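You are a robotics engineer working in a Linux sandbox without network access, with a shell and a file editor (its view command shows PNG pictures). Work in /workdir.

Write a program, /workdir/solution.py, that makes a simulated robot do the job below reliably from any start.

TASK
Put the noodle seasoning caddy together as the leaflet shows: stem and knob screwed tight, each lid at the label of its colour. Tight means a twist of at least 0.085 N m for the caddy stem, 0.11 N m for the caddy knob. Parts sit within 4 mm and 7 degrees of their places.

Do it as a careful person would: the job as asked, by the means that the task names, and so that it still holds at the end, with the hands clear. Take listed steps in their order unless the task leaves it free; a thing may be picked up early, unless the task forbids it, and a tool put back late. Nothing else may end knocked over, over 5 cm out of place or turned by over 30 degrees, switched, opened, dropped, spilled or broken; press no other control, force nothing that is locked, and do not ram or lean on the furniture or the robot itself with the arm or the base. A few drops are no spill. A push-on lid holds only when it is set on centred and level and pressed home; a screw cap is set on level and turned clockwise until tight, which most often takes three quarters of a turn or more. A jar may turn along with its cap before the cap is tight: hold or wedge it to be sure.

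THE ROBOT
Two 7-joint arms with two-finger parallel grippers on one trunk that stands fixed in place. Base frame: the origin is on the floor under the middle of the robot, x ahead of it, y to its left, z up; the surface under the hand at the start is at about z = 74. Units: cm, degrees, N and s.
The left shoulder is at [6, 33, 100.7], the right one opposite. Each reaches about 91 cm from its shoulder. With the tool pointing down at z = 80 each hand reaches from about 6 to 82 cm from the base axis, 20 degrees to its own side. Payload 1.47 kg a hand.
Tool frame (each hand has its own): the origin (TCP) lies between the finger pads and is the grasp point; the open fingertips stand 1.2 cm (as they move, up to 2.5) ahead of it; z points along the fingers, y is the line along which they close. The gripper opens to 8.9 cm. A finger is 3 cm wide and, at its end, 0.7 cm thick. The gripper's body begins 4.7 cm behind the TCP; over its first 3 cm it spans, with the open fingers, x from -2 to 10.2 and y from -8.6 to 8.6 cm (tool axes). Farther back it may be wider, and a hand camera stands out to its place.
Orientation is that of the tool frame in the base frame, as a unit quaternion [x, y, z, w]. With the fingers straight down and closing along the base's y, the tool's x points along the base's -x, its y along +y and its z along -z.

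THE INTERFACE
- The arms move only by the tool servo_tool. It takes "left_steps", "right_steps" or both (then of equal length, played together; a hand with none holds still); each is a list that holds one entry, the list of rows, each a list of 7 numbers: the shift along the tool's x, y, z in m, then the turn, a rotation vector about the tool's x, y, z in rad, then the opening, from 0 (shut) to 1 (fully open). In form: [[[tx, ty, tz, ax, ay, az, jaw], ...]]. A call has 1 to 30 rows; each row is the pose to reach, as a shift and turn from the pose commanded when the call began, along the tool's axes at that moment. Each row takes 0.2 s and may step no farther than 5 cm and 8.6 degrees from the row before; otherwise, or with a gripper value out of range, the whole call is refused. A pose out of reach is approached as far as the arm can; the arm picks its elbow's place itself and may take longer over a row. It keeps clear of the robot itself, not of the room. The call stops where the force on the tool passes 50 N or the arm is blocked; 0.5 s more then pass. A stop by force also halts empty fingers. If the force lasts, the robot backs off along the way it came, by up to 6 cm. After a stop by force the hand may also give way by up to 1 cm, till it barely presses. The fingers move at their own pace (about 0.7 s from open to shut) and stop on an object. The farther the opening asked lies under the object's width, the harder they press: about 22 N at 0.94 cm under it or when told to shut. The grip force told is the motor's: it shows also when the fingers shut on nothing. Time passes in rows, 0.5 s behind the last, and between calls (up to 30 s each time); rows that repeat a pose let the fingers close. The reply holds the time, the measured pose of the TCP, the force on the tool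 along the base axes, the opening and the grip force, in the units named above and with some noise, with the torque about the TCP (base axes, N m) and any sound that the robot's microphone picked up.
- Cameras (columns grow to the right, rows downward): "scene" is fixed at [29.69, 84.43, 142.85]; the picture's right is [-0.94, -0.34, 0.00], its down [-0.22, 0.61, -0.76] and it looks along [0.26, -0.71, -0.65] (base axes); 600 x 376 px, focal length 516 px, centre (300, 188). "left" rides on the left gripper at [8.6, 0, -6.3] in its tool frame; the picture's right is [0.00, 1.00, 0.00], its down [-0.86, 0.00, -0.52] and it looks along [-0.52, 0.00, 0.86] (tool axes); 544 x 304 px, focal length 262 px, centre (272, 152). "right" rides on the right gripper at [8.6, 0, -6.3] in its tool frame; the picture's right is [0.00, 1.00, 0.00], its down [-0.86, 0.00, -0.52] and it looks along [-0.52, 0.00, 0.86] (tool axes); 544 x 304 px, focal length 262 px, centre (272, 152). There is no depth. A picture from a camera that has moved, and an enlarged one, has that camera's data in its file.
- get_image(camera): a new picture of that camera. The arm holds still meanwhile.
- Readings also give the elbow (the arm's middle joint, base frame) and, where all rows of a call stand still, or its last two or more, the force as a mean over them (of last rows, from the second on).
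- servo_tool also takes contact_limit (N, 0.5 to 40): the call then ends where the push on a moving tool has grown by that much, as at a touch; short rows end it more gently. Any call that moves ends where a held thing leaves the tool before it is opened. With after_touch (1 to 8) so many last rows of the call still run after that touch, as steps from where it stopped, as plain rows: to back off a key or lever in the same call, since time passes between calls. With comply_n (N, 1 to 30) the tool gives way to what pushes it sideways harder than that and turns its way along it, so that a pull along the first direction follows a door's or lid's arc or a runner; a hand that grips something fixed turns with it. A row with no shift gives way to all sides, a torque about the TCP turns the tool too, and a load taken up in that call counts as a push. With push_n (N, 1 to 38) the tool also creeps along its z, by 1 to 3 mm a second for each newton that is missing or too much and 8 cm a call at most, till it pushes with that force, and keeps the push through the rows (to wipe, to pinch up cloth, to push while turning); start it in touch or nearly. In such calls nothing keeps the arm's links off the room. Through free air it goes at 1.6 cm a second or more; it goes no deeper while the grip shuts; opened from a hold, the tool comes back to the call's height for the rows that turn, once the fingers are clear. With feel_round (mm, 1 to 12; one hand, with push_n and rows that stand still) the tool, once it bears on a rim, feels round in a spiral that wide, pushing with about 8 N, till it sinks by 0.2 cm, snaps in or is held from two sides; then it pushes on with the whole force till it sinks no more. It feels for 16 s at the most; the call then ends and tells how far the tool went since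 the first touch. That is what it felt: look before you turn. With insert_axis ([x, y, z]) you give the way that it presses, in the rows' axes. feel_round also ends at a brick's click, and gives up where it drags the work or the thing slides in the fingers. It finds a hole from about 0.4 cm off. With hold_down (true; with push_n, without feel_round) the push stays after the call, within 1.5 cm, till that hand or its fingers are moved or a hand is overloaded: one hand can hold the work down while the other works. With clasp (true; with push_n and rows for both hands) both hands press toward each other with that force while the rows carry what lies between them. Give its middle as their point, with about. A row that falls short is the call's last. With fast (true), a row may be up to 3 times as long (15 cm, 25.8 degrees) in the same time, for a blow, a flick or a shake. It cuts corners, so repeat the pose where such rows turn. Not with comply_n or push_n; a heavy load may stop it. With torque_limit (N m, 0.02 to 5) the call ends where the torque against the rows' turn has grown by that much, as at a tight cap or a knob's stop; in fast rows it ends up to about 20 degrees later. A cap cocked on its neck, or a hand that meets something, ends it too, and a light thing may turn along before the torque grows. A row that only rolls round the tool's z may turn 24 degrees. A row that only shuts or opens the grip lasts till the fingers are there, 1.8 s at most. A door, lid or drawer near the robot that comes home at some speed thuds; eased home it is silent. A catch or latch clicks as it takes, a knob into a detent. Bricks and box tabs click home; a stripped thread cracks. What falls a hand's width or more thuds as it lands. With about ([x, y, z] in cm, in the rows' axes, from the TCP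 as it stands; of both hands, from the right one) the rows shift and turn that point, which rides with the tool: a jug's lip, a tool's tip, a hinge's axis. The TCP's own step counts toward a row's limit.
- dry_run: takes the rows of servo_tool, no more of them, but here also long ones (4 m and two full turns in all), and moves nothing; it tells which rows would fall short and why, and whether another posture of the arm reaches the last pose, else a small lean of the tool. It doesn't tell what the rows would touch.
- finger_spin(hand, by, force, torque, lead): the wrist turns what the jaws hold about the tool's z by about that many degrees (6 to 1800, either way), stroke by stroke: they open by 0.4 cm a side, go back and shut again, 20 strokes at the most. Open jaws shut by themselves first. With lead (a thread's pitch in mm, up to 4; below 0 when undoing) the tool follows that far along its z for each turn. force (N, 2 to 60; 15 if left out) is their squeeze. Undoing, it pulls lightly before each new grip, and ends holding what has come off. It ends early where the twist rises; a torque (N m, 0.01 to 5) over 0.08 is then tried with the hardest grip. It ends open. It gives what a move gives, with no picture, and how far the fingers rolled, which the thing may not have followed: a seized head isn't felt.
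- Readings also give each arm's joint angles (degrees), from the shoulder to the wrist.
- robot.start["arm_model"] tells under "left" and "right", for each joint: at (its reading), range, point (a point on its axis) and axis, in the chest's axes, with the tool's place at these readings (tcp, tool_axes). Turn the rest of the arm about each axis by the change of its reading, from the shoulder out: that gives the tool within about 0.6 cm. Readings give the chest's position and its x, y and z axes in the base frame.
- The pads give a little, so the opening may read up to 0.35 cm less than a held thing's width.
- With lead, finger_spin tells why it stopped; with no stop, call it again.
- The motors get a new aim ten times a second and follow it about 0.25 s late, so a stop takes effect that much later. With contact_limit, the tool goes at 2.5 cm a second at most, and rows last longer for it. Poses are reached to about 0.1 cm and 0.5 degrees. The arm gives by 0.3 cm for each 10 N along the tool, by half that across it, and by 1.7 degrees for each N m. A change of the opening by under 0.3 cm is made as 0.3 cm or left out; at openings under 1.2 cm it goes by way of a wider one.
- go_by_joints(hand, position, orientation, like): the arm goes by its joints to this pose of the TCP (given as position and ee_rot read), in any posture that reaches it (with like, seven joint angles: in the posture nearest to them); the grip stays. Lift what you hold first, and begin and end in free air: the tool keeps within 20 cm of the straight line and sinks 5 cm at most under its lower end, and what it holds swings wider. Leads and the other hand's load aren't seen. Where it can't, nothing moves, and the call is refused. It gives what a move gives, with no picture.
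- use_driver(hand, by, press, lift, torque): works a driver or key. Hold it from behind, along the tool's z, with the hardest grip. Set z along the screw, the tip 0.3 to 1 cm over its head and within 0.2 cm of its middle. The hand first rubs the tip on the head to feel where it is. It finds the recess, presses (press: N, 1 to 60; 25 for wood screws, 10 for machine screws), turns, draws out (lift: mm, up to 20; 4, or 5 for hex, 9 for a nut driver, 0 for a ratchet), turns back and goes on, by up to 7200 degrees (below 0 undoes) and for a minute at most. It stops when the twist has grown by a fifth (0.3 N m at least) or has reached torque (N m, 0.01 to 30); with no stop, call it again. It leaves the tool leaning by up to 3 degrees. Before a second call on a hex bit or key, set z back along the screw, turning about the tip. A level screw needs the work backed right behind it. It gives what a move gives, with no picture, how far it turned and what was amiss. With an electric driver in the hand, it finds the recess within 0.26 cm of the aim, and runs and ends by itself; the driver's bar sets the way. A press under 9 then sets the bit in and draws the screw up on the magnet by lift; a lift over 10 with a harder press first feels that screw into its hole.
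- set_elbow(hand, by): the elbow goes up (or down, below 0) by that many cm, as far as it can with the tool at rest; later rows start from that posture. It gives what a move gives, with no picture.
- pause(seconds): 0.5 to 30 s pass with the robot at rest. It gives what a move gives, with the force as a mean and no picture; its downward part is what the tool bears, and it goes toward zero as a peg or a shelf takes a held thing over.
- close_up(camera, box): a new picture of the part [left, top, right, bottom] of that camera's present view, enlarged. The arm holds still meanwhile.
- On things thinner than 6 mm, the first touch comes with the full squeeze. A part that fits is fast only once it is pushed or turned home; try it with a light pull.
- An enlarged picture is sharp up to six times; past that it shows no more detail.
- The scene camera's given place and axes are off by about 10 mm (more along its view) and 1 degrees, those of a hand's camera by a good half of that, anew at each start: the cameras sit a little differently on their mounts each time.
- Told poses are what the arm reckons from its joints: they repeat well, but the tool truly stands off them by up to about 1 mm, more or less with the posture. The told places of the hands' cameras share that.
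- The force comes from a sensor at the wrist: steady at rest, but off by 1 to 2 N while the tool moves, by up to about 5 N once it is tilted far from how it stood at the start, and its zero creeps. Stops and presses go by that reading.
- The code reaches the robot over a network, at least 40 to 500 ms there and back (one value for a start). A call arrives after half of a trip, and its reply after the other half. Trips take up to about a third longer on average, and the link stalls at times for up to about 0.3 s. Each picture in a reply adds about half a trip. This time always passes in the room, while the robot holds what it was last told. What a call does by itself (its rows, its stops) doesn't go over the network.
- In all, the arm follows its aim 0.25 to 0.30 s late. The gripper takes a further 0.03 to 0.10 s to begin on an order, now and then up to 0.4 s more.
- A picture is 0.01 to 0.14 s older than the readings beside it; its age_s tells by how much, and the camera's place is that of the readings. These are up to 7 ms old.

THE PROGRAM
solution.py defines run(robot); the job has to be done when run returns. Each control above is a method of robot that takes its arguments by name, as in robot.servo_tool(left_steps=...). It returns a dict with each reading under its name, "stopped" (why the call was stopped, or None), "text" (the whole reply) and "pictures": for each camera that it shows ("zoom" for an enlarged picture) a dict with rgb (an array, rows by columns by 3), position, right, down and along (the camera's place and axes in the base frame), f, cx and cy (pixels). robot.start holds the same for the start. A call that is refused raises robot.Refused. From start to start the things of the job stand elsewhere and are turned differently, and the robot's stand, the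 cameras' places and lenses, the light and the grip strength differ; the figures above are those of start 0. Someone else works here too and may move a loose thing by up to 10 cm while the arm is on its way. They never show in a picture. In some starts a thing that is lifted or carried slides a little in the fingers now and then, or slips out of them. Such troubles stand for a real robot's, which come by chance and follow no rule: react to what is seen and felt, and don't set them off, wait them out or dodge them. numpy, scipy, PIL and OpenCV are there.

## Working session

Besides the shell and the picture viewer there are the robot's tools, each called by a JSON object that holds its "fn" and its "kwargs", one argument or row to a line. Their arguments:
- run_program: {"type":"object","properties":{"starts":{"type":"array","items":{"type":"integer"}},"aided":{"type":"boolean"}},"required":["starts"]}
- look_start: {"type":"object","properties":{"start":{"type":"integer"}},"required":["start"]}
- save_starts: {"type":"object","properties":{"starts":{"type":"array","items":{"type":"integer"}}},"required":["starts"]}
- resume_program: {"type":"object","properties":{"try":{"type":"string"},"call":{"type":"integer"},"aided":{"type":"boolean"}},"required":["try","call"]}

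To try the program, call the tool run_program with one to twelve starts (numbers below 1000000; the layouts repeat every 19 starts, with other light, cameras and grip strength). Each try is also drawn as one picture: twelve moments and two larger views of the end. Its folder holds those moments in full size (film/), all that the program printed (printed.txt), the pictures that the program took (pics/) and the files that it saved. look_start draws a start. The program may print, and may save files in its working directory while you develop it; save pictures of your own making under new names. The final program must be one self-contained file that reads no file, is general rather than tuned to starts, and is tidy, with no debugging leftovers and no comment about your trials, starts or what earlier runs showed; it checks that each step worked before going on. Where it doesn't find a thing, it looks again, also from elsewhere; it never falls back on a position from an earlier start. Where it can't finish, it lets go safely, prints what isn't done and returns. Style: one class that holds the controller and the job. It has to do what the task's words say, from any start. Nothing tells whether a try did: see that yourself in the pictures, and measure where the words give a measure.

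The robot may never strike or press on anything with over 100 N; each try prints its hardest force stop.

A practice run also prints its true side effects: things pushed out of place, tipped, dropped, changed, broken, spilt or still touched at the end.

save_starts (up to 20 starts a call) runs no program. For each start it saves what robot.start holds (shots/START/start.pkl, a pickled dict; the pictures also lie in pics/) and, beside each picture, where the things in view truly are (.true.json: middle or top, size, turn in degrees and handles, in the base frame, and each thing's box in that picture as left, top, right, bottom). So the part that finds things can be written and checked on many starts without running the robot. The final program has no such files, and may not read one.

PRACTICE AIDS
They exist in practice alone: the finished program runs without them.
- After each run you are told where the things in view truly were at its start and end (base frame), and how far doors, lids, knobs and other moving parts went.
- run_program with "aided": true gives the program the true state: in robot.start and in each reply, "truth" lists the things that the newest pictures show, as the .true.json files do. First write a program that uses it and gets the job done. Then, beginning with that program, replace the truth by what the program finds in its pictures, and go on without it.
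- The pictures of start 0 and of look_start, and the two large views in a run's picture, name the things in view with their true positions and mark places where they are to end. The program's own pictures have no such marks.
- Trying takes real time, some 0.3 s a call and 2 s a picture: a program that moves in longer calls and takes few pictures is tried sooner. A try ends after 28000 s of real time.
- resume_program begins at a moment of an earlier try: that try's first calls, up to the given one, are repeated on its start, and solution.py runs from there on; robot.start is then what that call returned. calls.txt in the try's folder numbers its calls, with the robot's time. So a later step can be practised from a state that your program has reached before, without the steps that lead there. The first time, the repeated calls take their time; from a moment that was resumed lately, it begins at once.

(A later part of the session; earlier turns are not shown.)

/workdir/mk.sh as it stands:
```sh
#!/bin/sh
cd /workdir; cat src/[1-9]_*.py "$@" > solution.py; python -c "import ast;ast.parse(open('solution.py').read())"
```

```bash
cd /workdir && cat src/6_*.py src/7_*.py
```

```text
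# ---------------------------------------------------------------- choosing grips

MARGINS = np.array([0.0, 0.1, 0.25, 0.5, 0.8, 1.2, 1.8])
FINE, FINE_CORNER, FINE_CELLS = 0.1, np.array([0.0, -65.0]), (1150, 1500)
SPINS = np.array([frame(turn=angle * UP) for angle in range(0, 360, 10)])
BALL = np.vstack([circle(7 * np.cos(dip), -7 * np.sin(dip), 12) for dip in (0, 0.5, 1.0, 1.4)])

HOVER, ELBOW_LIMIT = 9.0, -37.0
TWISTS = {"stem": 0.085, "knob": 0.11}
PUSHED = (*PAINTS, "spoon")
# For each part: how far above its seat it can first touch, and how far above it counts as in.
ENTRIES = {"stem": (1.1, 0.85), "knob": (1.1, 1.15), "pot": (1.5, 0.5), "lid": (0.8, 0.3), "spoon": (SPOON_LENGTH, 0.6)}
# For each part that stands: its width, and the heights at which the fingertips may take it, best first.
STANDING_GRIPS = {"stem": (1.6, [8.6]), "knob": (3.6, [1.0]), "pot": (5.4, [3.4, 4.4, 5.3]),
                  **dict.fromkeys(PAINTS, (5.5, [0.6]))}

# For each part that has fallen: where the fingertips take it, along the table from its origin and above the table.
FALLEN_GRIPS = {("stem", "lying"): (-8.0, 0.2), ("knob", "lying"): (-2.2, 0.9), ("knob", "upturned"): (0, 0.4),
                ("pot", "lying"): (-4.6, 1.7), ("pot", "upturned"): (0, 3.6),
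                **{(paint, "upturned"): (0, 0.2) for paint in PAINTS}}
QUARTER_TURN = {"upturned": "lying", "lying": "standing"}


def columns(thing):
    """Convex pieces that between them hold a thing."""
    if thing.kind == "leaflet":
        return [carry(thing.pose, lattice((0.53 * z - 0.8, 19.3), (-21, 21), [z])) for z in range(1, 28)]
    return solids_of(thing.kind, thing.pose) + [carry(thing.pose, loop) for _, loop in SHAPES[thing.kind].marks]


def skyline(pieces):
    """For each margin, a map of the height under which a point comes that close to one of the pieces."""
    maps = np.full((len(MARGINS) - 1, *FINE_CELLS), TABLE + 0.1, np.float32)
    for piece in sorted(pieces, key=lambda piece: piece[:, 2].max()):
        hull = cv2.convexHull(np.round((piece[:, :2] - FINE_CORNER) / FINE)[:, ::-1].astype(np.int32))
        for heights, margin in zip(maps, MARGINS[1:]):
            cv2.fillConvexPoly(heights, hull, piece[:, 2].max() + margin)
            cv2.polylines(heights, [hull], True, piece[:, 2].max() + margin, int(2 * margin / FINE))
    return maps


def clearance(sky, points):
    """The widest margin that each set of points keeps. What is clear also has a clear way straight up."""
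    cells = np.round((points[..., :2] - FINE_CORNER) / FINE).astype(int).clip(0, np.array(FINE_CELLS) - 1)
    return MARGINS[(sky[:, cells[..., 0], cells[..., 1]] < points[..., 2]).all(axis=-1).sum(axis=0)]


def carry_all(poses, points):
    return points @ poses[:, :3, :3].transpose(0, 2, 1) + poses[:, None, :3, 3]


def hand_clearance(hand, poses, fingers, sky, slack=0.0):
    """The margin that hand and wrist keep at each pose; none if the elbow swings out toward the wall."""
    arm = posture(hand, poses)
    wrist = (arm.joints[:, :, None] + BALL).reshape(len(poses), -1, 3)
    points = np.hstack([carry_all(poses, fingers), carry_all(poses, BODY) - 0.5 * UP, wrist])
    return clearance(sky, points) * (arm.elbow[:, 1] > ELBOW_LIMIT - slack)


def sight(sky, poses, thing):
    """For each tool pose, the share of a thing's pieces to which the camera has a free line."""
    points, lenses = pieces_of(thing)[:, None], (poses @ LENS)[:, None, None, :3, 3]
    return (clearance(sky, points + np.linspace(0.05, 0.7, 30)[:, None] * (lenses - points)) > 0).mean(axis=1)


def merits(hand, poses, fingers, sky):
    """How good these tool poses are, by the room round the hand and the ease of the arm; 0 is unfit."""
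    arm, spare = posture(hand, poses), spare_reach(hand, poses)
    near = dot(arm.joints[:, 1] - SHOULDER[hand], arm.outward)[:, 0] < 16
    able = (spare > 0.8) & (abs(arm.roll) < 158) & (arm.bend > 20) & ~near
    ease = (1 - 0.3 * ramp(abs(arm.roll), 110, 160) - 0.02 * abs(arm.roll) / 160
            - 0.2 * ramp(spare, 2.5, 0.8) - 0.3 * ramp(arm.bend, 40, 20))
    result = np.zeros(len(poses))
    if able.any():
        result[able] = ease[able] * np.sqrt(np.minimum(hand_clearance(hand, poses[able], fingers, sky), 1.2) / 1.2)
    return result


def repeats(poses, earlier):
    """For each tool pose, how many of the earlier ones are much like it, as seen from above."""
    marks = np.array([(0, 0, 0), (8, 0, -8)])
    return sum(np.linalg.norm((carry_all(poses, marks) - carry(pose, marks))[..., :2], axis=-1).max(axis=1) < 3.5
               for pose in earlier)


def pinch(point, width, lean, turn=0, side=0):
    """The tool with the ends of its pads at a point, its fingers swung toward +x by lean."""
    pose = frame(turn=(side, 0, 0)) @ tool_pose((0, 0, 0), turn, (lean, 0))
    toward_lower_corner = np.clip(-pose[2, 0] / 0.38, -0.9, 0.9)
    return shifted(pose, point - carry(pose, (toward_lower_corner, 0, fingertip(width))))


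def above_table(poses, fingers):
    """The tool poses, raised as far as is needed to keep the fingers off the table."""
    poses = poses.copy()
    poses[..., 2, 3] += np.maximum(TABLE + 0.2 - (poses[..., 2, :3] @ fingers.T).min(axis=-1) - poses[..., 2, 3], 0)
    return poses


def grip(pose, width, slack, worth, seats=False, short=0.0):
    """A way to hold a part. seats: it can be put in its place so, and is then let go that far short."""
    return SimpleNamespace(pose=pose, width=width, opening=width + slack, worth=worth - 0.15 * (slack <= 1),
                           seats=seats, short=short, fingers=finger_points(width + slack, width))


def standing_grips(kind):
    width, heights = STANDING_GRIPS[kind]
    return [grip(pinch((height + 0.012 * abs(lean)) * UP, width, lean), width, slack,
                 1 - 0.008 * abs(lean) - 0.08 * rank, lean == 0 or kind not in TWISTS)
            for rank, height in enumerate(heights) for lean in (0, 8, -8, 16, -16, 26, -26) for slack in (2.2, 1.0)]


def fallen_grips(kind, stance):
    """With the hand leaning well over, a part can be given a quarter turn; other grips only move it."""
    width, (along, height) = STANDING_GRIPS[kind][0], FALLEN_GRIPS[kind, stance]
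    leans = (50, 58, 64, 42, 34, 0, 18, -18) + (-50, -58, -64, -42, -34) * (stance == "upturned")
    rest = np.linalg.inv(resting_pose(kind, stance))
    return [grip(rest @ above_table(pinch(np.array([along, 0, TABLE + height]), width, lean, turn, side),
                                    finger_points(width)),
                 width, slack, 1 - 0.002 * abs(abs(lean) - 50) - 0.015 * abs(side))
            for lean in leans for turn in (0, 180) for side in (0, 12, -12) for slack in (2.2, 1.0)]


def cross_grip(along, height, width, slack, lean, turn, side, seats=False):
    """A grip across a spoon's head or shank, worth the less the less far the pads reach past its axis."""
    pose = above_table(pinch(np.array([along, 0, TABLE + height]), width, lean, turn, side), finger_points(width + slack, width))
    pose = np.linalg.inv(resting_pose("spoon", "lying")) @ pose
    x, _, z = carry(np.linalg.inv(pose), np.outer(np.linspace(*(0.3, 1.7) if width > 1 else (-5, -1.1), 15), UP)).T
    purchase = np.max(fingertip(width) - z, where=abs(x) < 1.5, initial=0)
    skew = abs(wrap(2 * turn)) / 2
    worth = ramp(purchase, 0.2, 0.6) * (1 - 0.008 * abs(side) - 0.004 * abs(lean - 40 * seats) - 0.012 * skew)
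    return grip(pose, width, slack, worth * (1 if width > 1 else 0.75), seats, 0.2 - carry(pose, finger_points(width))[:, 2].min())


def end_grip(aside, slack, turn, side):
    """A grip on the two ends of a spoon's head, with one finger just over the shank."""
    pose = frame((-0.56, 0, TABLE + 1.42), (side, 0, 0)) @ tool_pose((0, aside, fingertip(2.8)), turn + 90)
    worth = 0.7 - 0.004 * abs(side) - 0.15 * abs(aside) - 0.004 * abs(wrap(2 * turn))
    return grip(np.linalg.inv(resting_pose("spoon", "lying")) @ pose, 2.8, slack, worth)


def spoon_grips():
    """With the hand leaning well over, a spoon can be turned upright. All manner of other grips can move it."""
    grips = [cross_grip(-1.2, 0, 2.5, slack, lean, 0, side, True)
             for lean in (40, 50, 32) for side in (0, 8, -8) for slack in (1.8, 0.9)]
    for index, spread in enumerate(np.random.default_rng(0).uniform(-1, 1, (700, 5))):
        along, height, lean, skew, side = spread * abs(spread) ** 0.3 * (1.15, 0.7, 45, 24, 38)
        slack, turn = (0.9, skew / 2.5) if index % 3 == 0 else (1.8, skew)
        grips += [cross_grip(along - 0.9, max(height, 0), 2.5, slack, lean, turn + 180 * (index % 2), side),
                  cross_grip(along + 3.5, 0, 0.3, slack, lean, turn + 180 * (index % 2), side),
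                  end_grip(along, slack, turn / 2 + 180 * (index % 2), side)]
    return grips


@cache
def grips_for(kind, stance):
    """All ways to hold a part that rests so, best first."""
    if kind == "spoon":
        grips = spoon_grips()
    else:
        grips = standing_grips(kind) if stance == "standing" else fallen_grips(kind, stance)
    return sorted((way for way in grips if way.worth > 0.1), key=lambda way: -way.worth)


def sides(stance):
    """The turns about its axis under which a part offers the same grips."""
    return SPINS[:1] if stance == "lying" else SPINS


def under(seat):
    """The seats that a seat rests on."""
    return [seat.base, *under(seat.base)] if seat and seat.base else []


def best_of(plans):
    return max(filter(None, plans), key=lambda plan: plan.worth, default=None)


# ---------------------------------------------------------------- the job

class CaddyBuilder:
    """The controller and the job. A step that goes wrong raises RuntimeError and is begun anew."""

    def __init__(self, robot):
        self.robot = robot
        self.readings = dict(robot.start)
        self.jaw = dict.fromkeys(HANDS, OPEN)
        self.mount = {hand: np.eye(4) for hand in HANDS}
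        self.white = {hand: table_colour(robot.start["pictures"][hand]["rgb"]) for hand in HANDS}
        self.calibrated = False
        self.parked = set()
        self.tray = None
        self.loose = []
        self.seats = []
        self.beyond_parts = None
        self.load = None
        self.setbacks = 0
        self.refuted = []
        self.tried = {hand: [] for hand in HANDS}

    # ---- controls

    def call(self, control, **arguments):
        reply = getattr(self.robot, control)(**arguments)
        self.readings.update(reply)
        load = self.load
        if load and ("left the tool" in (reply.get("stopped") or "")
                     or self.readings[load.hand + "_opening"] < load.way.width - 1.0):
            self.load = None
            raise RuntimeError(f"the {load.kind} has left the fingers")
        return reply

    def tool(self, hand):
        pose = frame(self.readings[hand + "_position"])
        pose[:3, :3] = Rotation.from_quat(self.readings[hand + "_ee_rot"]).as_matrix()
        return pose

    def servo(self, hand, poses, **limits):
        """Plays these poses as rows, and gives the reason if the call is stopped."""
        steps = np.linalg.inv(self.tool(hand)) @ np.array(poses)
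        rows = np.column_stack([steps[:, :3, 3] / 100, Rotation.from_matrix(steps[:, :3, :3]).as_rotvec(),
                                np.full(len(steps), self.jaw[hand] / OPEN)])
        self.parked.discard(hand)
        return self.call("servo_tool", **{hand + "_steps": [rows.tolist()]}, **limits)["stopped"]

    def set_jaw(self, hand, opening):
        self.jaw[hand] = float(np.clip(opening, 0, OPEN))
        self.servo(hand, [self.tool(hand)] * 2)
        return self.readings[hand + "_opening"]

    def stations(self, hand, goal):
        """The tool's pose and the goal as rows of x, y, z, yaw and lean, the yaw unwound for the wrist."""
        roll = MIRROR[hand] * self.readings[hand + "_joint angles"][6]
        rows = []
        for pose in (self.tool(hand), goal):
            yaw, lean = yaw_and_lean(pose)
            arm = posture(hand, pose)
            stays = not rows or abs(wrap(yaw - rows[0][3])) < 12
            unwound = bearing(arm.outward) + (roll if stays else arm.roll)
            rows.append([*pose[:3, 3], unwound + wrap(yaw - unwound), *lean])
        return np.array(rows)

    def follow(self, hand, start, end, stride=4.0, **limits):
        """Goes straight from one station to another, starting and ending gently."""
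        step = end - start
        length = max(np.linalg.norm(step[:3]) / stride, (abs(step[3]) + np.linalg.norm(step[4:])) / 8)
        calls = int(length / 23) + 1
        share = np.linspace(0, 1, int(1.25 * length / calls) + 2)[1:]
        share -= 0.2 * np.sin(2 * np.pi * share) / (2 * np.pi)
        for index in range(calls):
            stopped = self.servo(hand, station_poses(hand, start + np.outer((index + share) / calls, step)), **limits)
            if stopped:
                return stopped
        return None

    def move(self, hand, goal, stride=4.0):
        stopped = self.follow(hand, *self.stations(hand, goal), stride)
        if stopped:
            raise RuntimeError(f"the {hand} hand was {stopped}")

    def rise(self, hand, height, stride=4.0):
        self.move(hand, shifted(self.tool(hand), height * UP), stride)

    def settle(self, hand, goal, point=(0, 0, 0)):
        """Moves to a pose nearby, till a point that rides with the tool is exactly in its place."""
        for _ in range(3):
            self.move(hand, goal, 2.0)
            if np.linalg.norm(carry(self.tool(hand), point) - carry(goal, point)) < 0.05:
                return

    def feel_down(self, hand, depth, stride=0.2, force=4.0):
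        """Lowers the tool that far at most. Tells whether it touched something."""
        goal = shifted(self.tool(hand), -depth * UP)
        return bool(self.follow(hand, *self.stations(hand, goal), stride, contact_limit=force))

    def press(self, hand, force):
        """Pushes straight down with that force, whichever way the tool leans."""
        if angle_between(self.tool(hand)[:3, 2], -UP) < 10:
            self.servo(hand, [self.tool(hand)] * 5, push_n=force)
        else:
            self.feel_down(hand, 0.8, 0.06, force - 2)

    def wiggle_in(self, hand):
        """Feels round under a light push till what bears on an edge sinks in."""
        tool = self.tool(hand)
        self.servo(hand, [tool] * 5, push_n=8, feel_round=3, insert_axis=(-tool[2, :3]).tolist())

    def jump(self, hand, goal):
        """Goes by the joints, high over the table, and ends with the elbow up."""
        if self.tool(hand)[2, 3] < HIGH - 1:
            self.rise(hand, HIGH - self.tool(hand)[2, 3])
        arm = posture(hand, goal)
        like = [-MIRROR[hand] * bearing(arm.outward), 10, 0, 100, 0, 70, MIRROR[hand] * arm.roll]
        self.parked.discard(hand)
        stopped = self.call("go_by_joints", hand=hand, position=goal[:3, 3].tolist(), like=np.array(like).tolist(),
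                            orientation=Rotation.from_matrix(goal[:3, :3]).as_quat().tolist())["stopped"]
        if stopped:
            raise RuntimeError(f"the {hand} hand was {stopped}")

    def park(self, hand):
        if hand not in self.parked:
            self.jump(hand, PARKS[hand])
            self.set_jaw(hand, 2.0)
            self.parked.add(hand)

    def raise_elbow(self, hand):
        """An elbow that has drifted sideways could meet a wall, and cramps the wrist."""
        elbow = self.readings[hand + "_elbow"] - SHOULDER[hand]
        if abs(np.cross(posture(hand, self.tool(hand)).outward, elbow)[2]) > (3 if hand == "right" else 5):
            self.call("set_elbow", hand=hand, by=15)

    def route(self, hand, goal, fingers):
        """Stations that lead up as far as is needed to clear everything, across, and down to the goal.

        Where the straight way is barred at any height, they swing out over the middle of the table.
        """
        sky, (start, end) = self.room(hand, slack=2.0), self.stations(hand, goal)
        among_things = np.where(sky < 190, sky, TABLE)
        vias = [np.r_[(start + end)[:3] / 2, start[3:] + turned * (end - start)[3:]] for turned in (0.5, 0, 1)]
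        for via in vias:
            via[:2] += 12 * unit((55, 5) - via[:2])
        for stops in ([start, end], *([start, via, end] for via in vias)):
            for level in np.arange(min(start[2], end[2]), 120, 1.5):
                raised = np.maximum(stops, np.where(np.arange(6) == 2, level, -np.inf))
                poses = station_poses(hand, np.vstack(np.linspace(raised[:-1], raised[1:], 50)))
                room = hand_clearance(hand, poses, fingers, sky, slack=1.5)
                if self.load:
                    cargo = np.vstack(solids_of(self.load.kind, self.load.pose))
                    room = np.minimum(room, clearance(among_things, carry_all(poses, cargo) - 0.8 * UP))
                if room.min() == MARGINS[-1]:
                    return [start, *raised, end]
        raise RuntimeError(f"the {hand} hand has no free way")

    def travel(self, hand, goal, opening=None):
        """Goes by a free route to the goal, and comes down to it with that opening."""
        self.park(OTHER[hand])
        self.tried[hand].append(goal)
        now = self.readings[hand + "_opening"]
        stops = self.route(hand, goal, finger_points(now, now if opening is None else opening))
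        for start, end in zip(stops, stops[1:]):
            if end is stops[-1] and opening is not None and abs(opening - now) > 0.2:
                self.set_jaw(hand, opening)
            if abs(end - start).max() > 0.05:
                gently = (start is stops[0] or end is stops[-1]) and min(start[2], end[2]) < 100
                stopped = self.follow(hand, start, end, 1.0 if gently else 4.0)
                if stopped:
                    raise RuntimeError(f"the {hand} hand was {stopped}")
                self.raise_elbow(hand)
        if angle_between(self.tool(hand)[:3, 0], goal[:3, 0]) > 3 or gap(self.tool(hand)[:, 3], goal[:, 3]) > 1:
            raise RuntimeError(f"the {hand} hand fell short")
        self.tried[hand].pop()

    def rate(self, hand, poses, fingers, sky):
        """The merits of tool poses, halved for each time that much the same has been tried before."""
        return merits(hand, poses, fingers, sky) * 0.5 ** repeats(poses, self.tried[hand])

    def look(self, hand, at=None, radius=None):
        """A picture from the hand's camera, enlarged round a point if one is given."""
        tool = self.tool(hand)
        blockers = [carry(tool, solid) for solid in finger_solids(self.readings[hand + "_opening"])]
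        if at is None:
            picture = self.call("get_image", camera=hand)["pictures"][hand]
        else:
            wide = self.robot.start["pictures"][hand]
            x, y, z = carry(np.linalg.inv(tool @ LENS @ self.mount[hand]), at)
            size = np.array(wide["rgb"].shape[1::-1])
            half = size / 2 * np.clip(2 * radius * wide["f"] / z / size[1], 1 / 6, 1)
            middle = np.clip(wide["f"] * np.array([x, y]) / z + (wide["cx"], wide["cy"]), half, size - half)
            box = np.r_[middle - half, middle + half].round().astype(int).tolist()
            picture = self.call("close_up", camera=hand, box=box)["pictures"]["zoom"]
        return make_view(picture, hand, self.white[hand], self.mount[hand], blockers)
```

```bash
cd /workdir && cat src/8_*.py
```

```text
    # ---- knowing where things are

    def things(self):
        """Everything on the table, the parts that are in their places included."""
        placed = [seat for seat in self.seats if seat.filled]
        return [self.tray] * bool(self.tray) + self.loose + placed

    def room(self, hand, *without, slack=0.0):
        """The skyline that a hand has to clear: the things, the parked hand, and a wall that may stand at the right."""
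        things = self.things()
        wall = min([-33] + [thing.pose[1, 3] for thing in things]) - 12 - slack
        arm = np.array([(x, y, 200.0) for x, y in PARKED_ARMS[OTHER[hand]]])
        fences = [lattice((0, 114), (-64, wall), [200]), arm - slack * np.array([1, MIRROR[hand], 0])]
        return skyline(fences + [piece for thing in things if not any(thing is other for other in without)
                                 for piece in columns(thing)])

    def place_tray(self, pose):
        self.tray.pose = pose
        for seat in self.seats:
            seat.pose = pose @ seat.place

    def sweep(self, shift):
        """Pictures of the whole table from above."""
        views = []
        for hand in ("right", "left"):
            self.park(OTHER[hand])
            for x, y in SURVEY[hand] + np.array(shift):
                yaw = bearing(np.array([x, y, 0]) - SHOULDER[hand])
                self.jump(hand, within_reach(hand, tool_pose((x, y, 110), yaw, 28 * heading(yaw)[:2]), 1.5))
                if self.jaw[hand] < OPEN:
                    self.set_jaw(hand, OPEN)
                views.append(self.look(hand))
        return views

    def find_tray(self, views):
        """Finds the tray, with the parts that it holds, where it was or else anywhere."""
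        def fit_at(pose):
            hiders = [solid for seat in self.seats if seat.filled for solid in solids_of(seat.kind, pose @ seat.place)]
            return fit(views, "tray", pose, on_table(0.4, 2), hiders)

        fits = [fit_at(self.tray.pose)] if self.seats else []
        if not fits or fits[0].support < 0.6:
            guesses = candidates(views, *caddy_probes(self.seats) if self.seats else PROBES["tray"])
            fits += [fit_at(resting_pose("tray", "standing", *place)) for score, place in guesses
                     if score > 0.85 * guesses[0][0] > 0]
        best = best_fit(fits) if fits else None
        if not best or best.support < (0.4 if self.calibrated else 0.15):
            return False
        self.tray = self.tray or thing_at("tray", best.pose)
        self.place_tray(best.pose)
        return True

    def review_seats(self, views):
        """Sees which pots have their lids and which lids their spoons: one may have dropped in or come out."""
        for seat in reversed(self.seats):
            covered = any(other.filled and other.base is seat for other in self.seats)
            if seat.kind in PUSHED and seat.base.filled and not covered:
                hiders = hiders_of(seat, [other for other in self.seats if other.filled])
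                seat.filled = fit(views, seat.kind, seat.pose, on_table(0.15), hiders).support > 0.45
                seat.done &= seat.filled

    def recognise(self, views):
        """Renews the list of things from these views, and gives the kinds that they don't show."""
        for view in views:
            view.pose = view.told @ self.mount[view.hand]
        if not self.find_tray(views):
            return ["tray"]
        self.review_seats(views)
        wanted = Counter(["leaflet", "block", *PARTS]) - Counter(seat.kind for seat in self.seats if seat.filled)
        sure, self.loose = [thing for thing in self.loose if thing.checked], []
        for thing in find_all(views, wanted.elements(), self.things(), self.refuted, self.calibrated, self.setbacks > 0):
            same = [old for old in sure if old.kind == thing.kind and gap(heart_of(old), heart_of(thing)) < 0.7]
            self.loose.append(same[0] if same else thing)
        return list((wanted - Counter(thing.kind for thing in self.loose)).elements())

    def survey(self):
        """Finds all things anew, looking from other places too if some are missing or have been mistaken."""
        views = []
        for index, shift in enumerate(((0, 0), (-7, -9), (-5, 9))):
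            views += self.sweep(shift)
            if not self.calibrated and not {"tray", "leaflet"} & set(self.recognise(views)):
                for hand in HANDS:
                    self.calibrate(hand)
                self.calibrated = True
            if self.calibrated and index >= min(len(self.refuted), 2) and not self.recognise(views):
                break
        if not self.calibrated:
            raise RuntimeError("the tray and the leaflet aren't both to be seen")
        if not self.seats:
            self.lay_out_seats(views)

    def calibrate(self, hand):
        """Measures how the hand's camera sits, on the tray or on the lids, whichever lies better for it."""
        marks = [thing for thing in self.things() if thing.kind in (PAINTS if hand == "right" else ["tray"])]
        target = min(marks or [self.tray], key=lambda thing: gap(thing.pose[:, 3], (46, -5)))
        middle, outward = target.pose[:3, 3] + 1.5 * UP, bearing(target.pose[:3, 3] - SHOULDER[hand])
        views = []
        for roll, distance, lean, way in CALIBRATION:
            pose = viewpoint(middle, outward + roll, lean * heading(outward + way)[:2], distance)
            self.travel(hand, within_reach(hand, pose, 1.0), OPEN)
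            views.append(self.look(hand, middle, 10.5))
        marks = [thing for thing in marks + [target] * (not marks) if gap(thing.pose[:, 3], middle) < 14]
        mount = camera_mount(views, marks, self.things())
        if mount is None:
            raise RuntimeError(f"the {hand} camera's views don't agree")
        self.mount[hand] = mount

    def lay_out_seats(self, views):
        """The places of all parts, in the leaflet's order."""
        rings = list(zip(RINGS, label_colours(views, self.tray.pose)))
        places = [("stem", TRAY_TOP * UP), ("knob", (TRAY_TOP + STEM_SHOULDER) * UP)]
        places += [("pot", ring) for ring, _ in rings]
        places += [(paint, ring + (POT_HEIGHT - LID_PLUG) * UP) for ring, paint in rings]
        places += [("spoon", ring + (POT_HEIGHT - LID_PLUG + LID_HEIGHT) * UP) for ring, _ in rings]
        for kind, place in places:
            below = [seat for seat in self.seats if gap(seat.place[:, 3], place) < 1]
            self.seats.append(SimpleNamespace(kind=kind, place=frame(place), base=below[-1] if below else None,
                                              filled=False, done=False, turned=0))
        self.place_tray(self.tray.pose)
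        self.beyond_parts = outside([middle_of(thing) for thing in self.things()])
        for thing in self.loose:
            thing.checked = thing.kind != "spoon"

    def refit(self, thing, view, shift):
        """Corrects a thing's place from a close view, and tells whether the view shows it."""
        hiders, freedoms = hiders_of(thing, self.things()), sliding(thing, shift)
        if self.load:
            hiders += solids_of(self.load.kind, self.load_pose())
        if thing.kind in PAINTS:  # its size tells how far off it is better than its height does
            freedoms = np.vstack([freedoms, anyhow(0.12, 0)[2]])
        result = fit([view], thing.kind, thing.pose, freedoms, hiders)
        if result.support > 0.4:
            thing.pose = shifted(result.pose, (thing.pose[2, 3] - result.pose[2, 3]) * UP)
        return result.support > 0.4

    def inspect(self, thing):
        """Looks closely at a thing from the two sides from which it shows best."""
        middle, options = pieces_of(thing).mean(axis=0), {}
        for hand in HANDS:
            outward = heading(bearing(middle - SHOULDER[hand]))[:2]
            poses = np.array([viewpoint(middle, yaw, lean * heading(yaw)[:2] + reach * outward, 27)
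                              for yaw in range(0, 360, 30) for lean in (0, 18) for reach in (0, 15, 30)])
            worth = self.rate(hand, poses, finger_points(OPEN), self.room(hand))
            options[hand] = poses, worth * (0.02 + sight(self.room(hand, thing), poses, thing) ** 2)
        hand = max(HANDS, key=lambda hand: np.sort(options[hand][1])[-12:].mean() * (0.8 if hand in self.parked else 1))
        (poses, worth), views = options[hand], []
        lenses = (poses @ LENS)[:, :3, 3]
        for _ in range(2):
            best = worth.argmax()
            if not worth[best]:
                raise RuntimeError(f"the {thing.kind} is out of reach")
            self.travel(hand, poses[best], OPEN)
            views.append(self.look(hand, middle, 8.5 if thing.kind == "stem" else 6.5))
            worth *= 0.05 + ramp(np.linalg.norm(lenses - lenses[best], axis=1), 3, 16)
        result = identify(views, thing, hiders_of(thing, self.things()))
        if result.support < (0.42 if thing.kind == "pot" else 0.58):
            self.refuted.append(thing)
            raise RuntimeError(f"the {thing.kind} isn't where it seemed to be")
        thing.pose = result.pose
        if thing.kind == "pot" and stance_of(thing) == "standing" and not self.feels_open(thing):
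            thing.pose = thing.pose @ turned_over("pot")
        thing.checked = True

    def feels_open(self, pot):
        """Feels with the shut fingers whether a pot's upper end is its mouth."""
        tools = np.array([pot.pose @ spin @ pinch((POT_HEIGHT - 0.7) * UP, 0, lean) for lean in (0, 13, 26) for spin in SPINS])
        worth = {hand: self.rate(hand, tools, finger_points(0), self.room(hand, pot)) for hand in HANDS}
        hand = max(HANDS, key=lambda hand: worth[hand].max() * (0.8 if hand in self.parked else 1))
        if not worth[hand].any():
            return True
        self.travel(hand, shifted(tools[worth[hand].argmax()], 3 * UP), 0)
        touched = self.feel_down(hand, 3, 0.3)
        self.rise(hand, 4, 1.5)
        return not touched

    def load_pose(self):
        return self.tool(self.load.hand) @ self.load.pose

    def see_load(self):
        """Measures how the held part sits in the fingers, and tells whether it showed there."""
        load, tool, pose = self.load, self.tool(self.load.hand), self.load_pose()
        corners = np.vstack(solids_of(load.kind, pose))
        views = [self.look(load.hand, middle_of(thing_at(load.kind, pose)), 1.2 + 0.5 * np.ptp(corners, axis=0).max())]
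        if load.kind == "stem":
            views.append(self.look(load.hand, pose[:3, 3], 2.6))
        result = fit_held(views, load.kind, pose, tool)
        if result.support > 0.3:
            load.pose = np.linalg.inv(tool) @ result.pose
        return result.support > 0.3

    def see_tray(self, hand):
        """Follows the tray, which shifts as it is worked on and may have been moved."""
        view = self.look(hand)
        view.blockers += solids_of(self.load.kind, self.load_pose())
        if not self.find_tray([view]):
            raise RuntimeError("the tray isn't where it was")
```

```bash
cd /workdir && cat src/9_*.py
```

```text
    # ---- planning

    def plan(self, thing, goals, goal_worth=1.0, seat=None):
        """The best hand and grip for taking a thing to one of the goal poses, or None."""
        best, stance = None, stance_of(thing)
        for hand in HANDS:
            sky = self.room(hand, thing, *under(seat))
            for way in grips_for(thing.kind, stance):
                enough, worth = best.worth if best else 0, way.worth
                if worth <= enough or seat and not way.seats:
                    continue
                tools = above_table(thing.pose @ sides(stance) @ way.pose, way.fingers)
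                taking = self.rate(hand, tools, way.fingers, sky)
                if worth * taking.max() <= enough:
                    continue
                taking *= 0.3 + 0.7 * sight(sky, shifted(tools, HOVER * UP), thing)
                ends = shifted(goals, way.short * bool(seat) * UP) @ way.pose
                putting = goal_worth * self.rate(hand, ends if seat else above_table(ends, way.fingers), way.fingers, sky)
                worth *= taking.max() * putting.max()
                if worth > enough:
                    best = SimpleNamespace(worth=worth, hand=hand, way=way, thing=thing, seat=seat,
                                           side=SPINS[taking.argmax()], goal=goals[putting.argmax()])
        return best

    def free_places(self, thing, stance):
        """Poses on the table for a thing, each with its worth by the room round it and the way to it."""
        cells = np.argwhere(self.beyond_parts[::10, ::10] == 0) * 10
        poses = np.array([resting_pose(thing.kind, stance, *CORNER + CELL * cell, yaw)
                          for cell in cells for yaw in (range(0, 360, 30) if stance == "lying" else [0])])
        footprint = carry_all(poses, corners_of(thing.kind)[::4])[..., :2]
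        bare = (self.room("left")[0] < TABLE + 0.2).astype(np.uint8)
        room = FINE * cv2.distanceTransform(bare, cv2.DIST_L2, 3)[tuple(((footprint - FINE_CORNER) / FINE).astype(int).T)]
        beyond = self.beyond_parts[tuple(((footprint - CORNER) / CELL).astype(int).clip(0, np.array(CELLS) - 1).T)]
        distances = np.linalg.norm(poses[:, :3, 3] - thing.pose[:3, 3], axis=1)
        worth = ramp(room.min(axis=0), 0.7, 4) * (beyond.max(axis=0) < 2) * (1 - 0.006 * distances)
        return poses[worth > 0], worth[worth > 0]

    def plan_moving(self, thing, stance):
        """A plan for setting a thing down in that stance, at a place from which it can well be taken on."""
        poses, worth = self.free_places(thing, stance)
        if len(poses) and stance in STANCES[thing.kind]:
            way, sky = grips_for(thing.kind, stance)[0], self.room("left", thing)
            worth *= 0.05 + np.max([merits("left", poses @ side @ way.pose, way.fingers, sky)
                                    for side in sides(stance)[::6]], axis=0)
        spins = sides(stance)[::3]
        best = np.argsort(-worth)[:240 // len(spins)]
        goals = (poses[best, None] @ spins).reshape(-1, 4, 4)
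        return self.plan(thing, goals, np.repeat(worth[best], len(spins))) if len(best) else None

    def plan_advance(self, thing, seat):
        """A plan for seating a part, or for turning it toward upright if it has fallen."""
        if stance_of(thing) == STANCES[thing.kind][0]:
            return self.plan(thing, seat.pose @ SPINS, seat=seat)
        return self.plan_moving(thing, QUARTER_TURN[stance_of(thing)])

    def plan_shifting(self, things):
        return best_of(self.plan_moving(thing, stance_of(thing)) for thing in things)

    def next_plan(self, seats):
        """What to move next so that one of these seats gets its part."""
        kinds = {seat.kind for seat in seats}
        for thing in self.loose:
            if not thing.checked and thing.kind in STANCES:
                self.inspect(thing)
        parts = [thing for thing in self.loose if thing.kind in kinds]
        if not parts:
            raise RuntimeError(f"no {seats[0].kind} is to be seen")
        clearing = self.plan_shifting([thing for thing in self.loose if is_propped(thing) and not thing.moved])
        if clearing:
            return clearing
        direct = best_of(self.plan_advance(part, seat) for part in parts for seat in seats if part.kind == seat.kind)
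        if direct and direct.worth > 0.3 or direct and direct.thing.moved and direct.worth > 0.1:
            return direct
        shifting = self.plan_shifting([part for part in parts if not part.moved] or parts)
        if direct and not (shifting and shifting.worth > 2 * direct.worth and "spoon" in kinds):
            return direct
        neighbours = [thing for thing in self.loose if thing.kind in STANCES and thing.kind not in kinds
                      and min(gap(middle_of(thing), middle_of(part)) for part in parts) < 11]
        plan = shifting or self.plan_shifting(neighbours)
        if not plan:
            raise RuntimeError(f"no grip reaches the {seats[0].kind}")
        return plan

    # ---- handling

    def take(self, plan):
        """Picks a part up. Gives up, to plan anew, if a last close look shows that there is no room for the grip."""
        hand, way, thing = plan.hand, plan.way, plan.thing
        thing.pose = thing.pose @ plan.side
        self.travel(hand, within_reach(hand, shifted(thing.pose @ way.pose, HOVER * UP)), way.opening)
        view = self.look(hand)
        for other in self.things():
            if gap(middle_of(other), middle_of(thing)) < 22 and seems_gone(view, other, self.things()):
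                other.checked = False
                raise RuntimeError(f"the {other.kind} has been moved")
        sky, size = self.room(hand, thing), np.ptp(corners_of(thing.kind), axis=0).max()
        thing.checked = False
        self.tried[hand].append(thing.pose @ way.pose)
        seen = self.refit(thing, self.look(hand, middle_of(thing), 1.5 + size / 2), 0.4)
        if not seen and sight(sky, self.tool(hand)[None], thing)[0] > 0.5:
            raise RuntimeError(f"the {thing.kind} isn't where it was")
        goal = above_table(thing.pose @ way.pose, way.fingers)
        if not hand_clearance(hand, goal[None], way.fingers, sky, slack=1.0)[0]:
            thing.checked = True
            return False
        self.settle(hand, shifted(goal, 0.6 * HOVER * UP), (0, 0, 2))
        if self.feel_down(hand, self.tool(hand)[2, 3] - goal[2, 3], 0.45) and self.tool(hand)[2, 3] > goal[2, 3] + 0.25:
            raise RuntimeError(f"the fingers met something on their way to the {thing.kind}")
        held = -0.5 < self.set_jaw(hand, 0) - way.width < (0.4 if plan.seat else 0.7)
        pose = np.linalg.inv(self.tool(hand)) @ thing.pose
        if thing.kind == "spoon":  # the pads turn it into line with them
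            pose = frame(turn=-wrap(4 * bearing(pose[:3, 2])) / 4 * UP) @ pose
        if held and way.width < 1:
            self.rise(hand, HOVER, 1.0)
            held = fit([self.look(hand, middle_of(thing), 6)], thing.kind, thing.pose, sliding(thing, 0.3)).support < 0.6
        if not held:
            self.set_jaw(hand, way.opening)
            raise RuntimeError(f"the fingers missed the {thing.kind}")
        self.loose = [other for other in self.loose if other is not thing]
        self.load = SimpleNamespace(hand=hand, kind=thing.kind, way=way, origin=thing.pose, pose=pose)
        return True

    def let_go(self):
        """Opens the fingers, and gives the pose in which the part is left."""
        pose, load, self.load = self.load_pose(), self.load, None
        self.set_jaw(load.hand, load.way.width + 1.0)
        return pose

    def tool_for(self, pose, lift=0.0):
        """The tool's pose that has the held part at this pose, or that much above it."""
        return shifted(pose, lift * UP) @ np.linalg.inv(self.load.pose)

    def set_down(self, goal):
        """Sets the held part on the table."""
        hand, kind = self.load.hand, self.load.kind
        self.travel(hand, within_reach(hand, self.tool_for(goal, 4)))
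        if self.load.way.width > 1:
            self.see_load()
        self.move(hand, self.tool_for(goal, 3), 1.0)
        self.feel_down(hand, 3.8, 0.3, 3.0)
        x, y = self.let_go()[:2, 3]
        self.loose.append(thing_at(kind, shifted(goal, (x - goal[0, 3], y - goal[1, 3], 0)), moved=True))
        self.rise(hand, HOVER, 1.5)

    def best_spin(self, seat, spin):
        """Which way round the held part goes in most easily. The way chosen before is kept if it will do."""
        load = self.load
        tools = self.tool_for(seat.pose @ SPINS, load.way.short)
        worth = self.rate(load.hand, tools, load.way.fingers, self.room(load.hand, *under(seat)))
        if seat.kind in TWISTS:
            worth *= ramp(abs(posture(load.hand, tools).roll - 110), 150, 0)
        if not worth.any():
            raise RuntimeError(f"the {seat.kind} can't be put in its place with this grip")
        return worth.argmax() if spin is None or worth[spin] < 0.5 * worth.max() else spin

    def aim(self, seat, lift):
        """Holds the part that high over its seat, by sight."""
        hand, spin = self.load.hand, None
        for _ in range(4):
            spin = self.best_spin(seat, spin)
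            self.travel(hand, within_reach(hand, self.tool_for(seat.pose @ SPINS[spin], lift + 2.5)))
            if not self.see_load():
                raise RuntimeError(f"the {seat.kind} doesn't show in the fingers")
            if seat.kind != "spoon":
                self.see_tray(hand)
            if gap(self.load_pose()[:, 3], seat.pose[:, 3]) < 1.5 and angle_between(self.load_pose()[:3, 2], UP) < 3:
                break
        if seat.kind == "spoon":
            self.move(hand, self.tool_for(seat.pose @ SPINS[spin], lift + 0.3), 1.0)
            self.see_load()
        if seat.kind in ("knob", "spoon"):
            if self.refit(seat.base, self.look(hand, seat.pose[:3, 3], 4.5), 0.12 if seat.kind == "knob" else 0.3):
                seat.pose[:2, 3] = seat.base.pose[:2, 3]
            elif seat.kind == "spoon":
                raise RuntimeError(f"the {seat.base.kind} lid isn't where it was")
        lower_end = carry(self.load.pose, corners_of(seat.kind)[:, 2].min() * UP)
        self.settle(hand, self.tool_for(seat.pose @ SPINS[spin], lift), lower_end)

    def fit_in(self, seat):
        """Lowers the held part into its seat, feeling for the way in if it lands on the edge."""
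        hand, (entry, leeway) = self.load.hand, ENTRIES.get(seat.kind, ENTRIES["lid"])

        def height():
            return self.load_pose()[2, 3] - seat.pose[2, 3] - self.load.way.short

        for attempt in range(3):
            self.aim(seat, entry + 0.6)
            if seat.kind == "spoon":
                self.feel_down(hand, height(), 0.25, 2.5)
            else:
                self.feel_down(hand, height() + 0.5)
                if height() > leeway or attempt:
                    self.wiggle_in(hand)
                self.press(hand, 5 if seat.kind in TWISTS else 9)
            if height() < leeway:
                return
            self.rise(hand, entry + 1 - height(), 1.0)
        raise RuntimeError(f"the {seat.kind} won't go into its place")

    def start_thread(self, seat):
        """Gives the held part its first turn about its own axis, so that it stands when it is let go."""
        hand, width = self.load.hand, self.load.way.width
        seat.pose[:2, 3], self.load = self.load_pose()[:2, 3], None
        tool = np.linalg.inv(seat.pose) @ self.tool(hand)
        self.servo(hand, [seat.pose @ frame(turn=-angle * UP) @ tool for angle in range(8, 241, 8)], push_n=5)
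        self.set_jaw(hand, width + 0.8)

    def screw_tight(self, hand, seat):
        """Spins a part down its thread and tries it with a measured twist. One that binds too early is cocked."""
        (width, (height,)), needed = STANDING_GRIPS[seat.kind], TWISTS[seat.kind]
        yaw = yaw_and_lean(self.tool(hand))[0]
        self.settle(hand, pinch(seat.pose[:3, 3] + (height + 0.5) * UP, width, 0, yaw))
        for _ in range(6):
            if abs(self.set_jaw(hand, 0) - width) > 0.5:
                seat.filled = False
                raise RuntimeError(f"the {seat.kind} isn't in its place")
            reply = self.call("finger_spin", hand=hand, by=1080, force=15, torque=1.2 * needed, lead=1)
            self.jaw[hand] = self.readings[hand + "_opening"]
            seat.turned += abs(reply["fingers rolled"])
            if reply["stopped"] and seat.turned > 720 and self.twist(hand, 1.5 * needed) > 1.25 * needed:
                return
        raise RuntimeError(f"the {seat.kind} doesn't come tight")

    def twist(self, hand, torque):
        """Turns the part clockwise up to that torque, bearing down so that the tray stays. Gives the torque reached."""
        here, opening = self.tool(hand), self.jaw[hand]
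        if posture(hand, here).roll < -100:
            self.move(hand, here @ frame(turn=-90 * UP))
        self.set_jaw(hand, 0)
        self.rise(hand, -0.25)
        rest, reached = self.readings[hand + "_moment"][2], 0.0
        for _ in range(45):
            self.servo(hand, [self.tool(hand) @ frame(turn=0.8 * UP)] * 2)
            reached = max(reached, self.readings[hand + "_moment"][2] - rest)
            if reached > torque:
                break
        self.set_jaw(hand, opening)
        return reached

    def push_home(self, hand, seat):
        """Presses on a part's top with the shut fingers, and feels by its height whether it is home."""
        self.rise(hand, 4.5, 1.5)
        self.set_jaw(hand, 0)
        points = carry(self.tool(hand), finger_points(0))
        tip = points[points[:, 2] < points[:, 2].min() + 0.15].mean(axis=0) * (1, 1, 0) + points[:, 2].min() * UP
        home = shifted(self.tool(hand), seat.pose[:3, 3] + corners_of(seat.kind)[:, 2].max() * UP - tip)
        self.settle(hand, shifted(home, 1.6 * UP))
        self.feel_down(hand, 2.4)
        if self.tool(hand)[2, 3] > home[2, 3] + 0.2:
            self.wiggle_in(hand)
        if not -0.5 < self.tool(hand)[2, 3] - home[2, 3] < 0.25:
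            raise RuntimeError(f"the {seat.kind} isn't home")

    def make_fast(self, hand, seat):
        (self.screw_tight if seat.kind in TWISTS else self.push_home)(hand, seat)
        seat.done = True
        self.rise(hand, HOVER, 1.5)

    def return_to(self, seat, hand="left"):
        """Goes back to a part that is in its seat, to make it fast."""
        width, (height, *_) = STANDING_GRIPS[seat.kind] if seat.kind in TWISTS else (2.5, [SPOON_HEAD])
        tools = seat.pose @ SPINS @ pinch((height + 0.5) * UP, width, 0)
        goal = tools[self.rate(hand, tools, finger_points(width + 2), self.room(hand, seat, *under(seat))).argmax()]
        self.travel(hand, within_reach(hand, shifted(goal, 4.5 * UP)), width + 2)
        if seat.kind in TWISTS and self.feel_down(hand, 4.5, 0.45):
            raise RuntimeError(f"the fingers met something on their way to the {seat.kind}")
        self.make_fast(hand, seat)

    def carry_out(self, plan):
        hand, seat = plan.hand, plan.seat
        if not self.take(plan):
            return
        if seat:
            self.fit_in(seat)
            seat.filled = True
            if seat.kind in TWISTS:
                self.start_thread(seat)
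            else:
                self.let_go()
            if seat.kind in ("stem", "knob", "spoon"):
                self.make_fast(hand, seat)
            else:
                seat.done = True
                self.rise(hand, HOVER, 1.5)
        else:
            self.set_down(plan.goal)

    # ---- the whole job

    def free_hands(self):
        """Puts back what is held, and opens any fingers that may still be on something."""
        if self.load:
            self.set_down(self.load.origin)
        for hand in HANDS:
            if self.jaw[hand] == 0:
                self.set_jaw(hand, self.readings[hand + "_opening"] + 1.0)

    def open_seats(self):
        """The unfinished seats of the leaflet's first step that has any; of like ones, the farthest."""
        for kinds in (["stem"], ["knob"], ["pot"], PAINTS, ["spoon"]):
            seats = [seat for seat in self.seats if seat.kind in kinds and not seat.done]
            seats.sort(key=lambda seat: (not seat.filled, -gap(seat.pose[:, 3], SHOULDER["left"])))
            if seats:
                return seats[:1] if len(kinds) == 1 else seats
        return []

    def work(self):
        """Looks where everything is, goes on with the job from there, and looks it over at the end."""
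        self.free_hands()
        self.survey()
        for _ in range(50):
            seats = self.open_seats()
            if not seats:
                return
            if seats[0].filled:
                self.return_to(seats[0])
            else:
                self.carry_out(self.next_plan(seats))
            if not self.open_seats():
                self.survey()

    def lower_and_let_go(self):
        if self.load:
            self.feel_down(self.load.hand, self.tool(self.load.hand)[2, 3] - TABLE, 0.45, 3.0)
            self.let_go()

    def attempt(self, step, *arguments):
        """Runs a step, and tells whether it went through."""
        try:
            step(*arguments)
        except (RuntimeError, self.robot.Refused) as trouble:
            print("Setback:", trouble)
            self.setbacks += 1
            return False
        return True

    def build(self):
        while self.setbacks < 16 and not self.attempt(self.work):
            pass
        if not self.attempt(self.free_hands):
            self.attempt(self.lower_and_let_go)
        for hand in HANDS:
            self.attempt(self.park, hand)
        missing = [seat.kind for seat in self.seats if not seat.done] if self.seats else PARTS
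        names = [f"{kind} lid" if kind in PAINTS else kind for kind in missing]
        print("Not done: " + ", ".join(names) if names else "The caddy is put together.")


def run(robot):
    CaddyBuilder(robot).build()
```

```bash
cd /workdir && ./mk.sh dev/shim.py dev/full.py && cat dev/an.py
```

```text
import sys,re,glob
import numpy as np
for f in sorted(sum([glob.glob(f'/workdir/runs/{a}*/log.txt') for a in sys.argv[1:]],[])):
    print('==',f.split('/')[-2]);tw=[];hm=[];wg=0;mn=[]
    for l in open(f):
        l=l.rstrip();m=re.search(r'err \[([^\]]*)\]',l);e=np.array(m.group(1).split(),float) if m else np.zeros(3)
        if ' twist ' in l and 'call' not in l:tw.append(l.split()[2]);continue
        if '  home' in l:hm.append(l.split()[2]);continue
        if 'wiggle' in l:wg+=1;continue
        if ' mount ' in l:continue
        if 'finger_spin the twist' in l:continue
        s=re.search(r'(?:load \d+|True|\]) (\d\.\d\d) ',l);s=float(s.group(1)) if s and ('load' in l or 'refit' in l or 'inspect' in l) else 1
        w=re.search(r'worth (\S+)',l)
        if any(k in l for k in('PRINT','DROP','  call ','] False','SHIFTX','Error','File','check')) and not('PLAN' in l and 'SHIFT' not in l) or np.linalg.norm(e)>0.42 or s<0.55 or w and float(w.group(1))<0.3 or 'missing [\'' in l:print(' ',re.sub(' +',' ',l)[:170])
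    print('  twists',*tw,'homes',*hm,'wiggles',wg)
```

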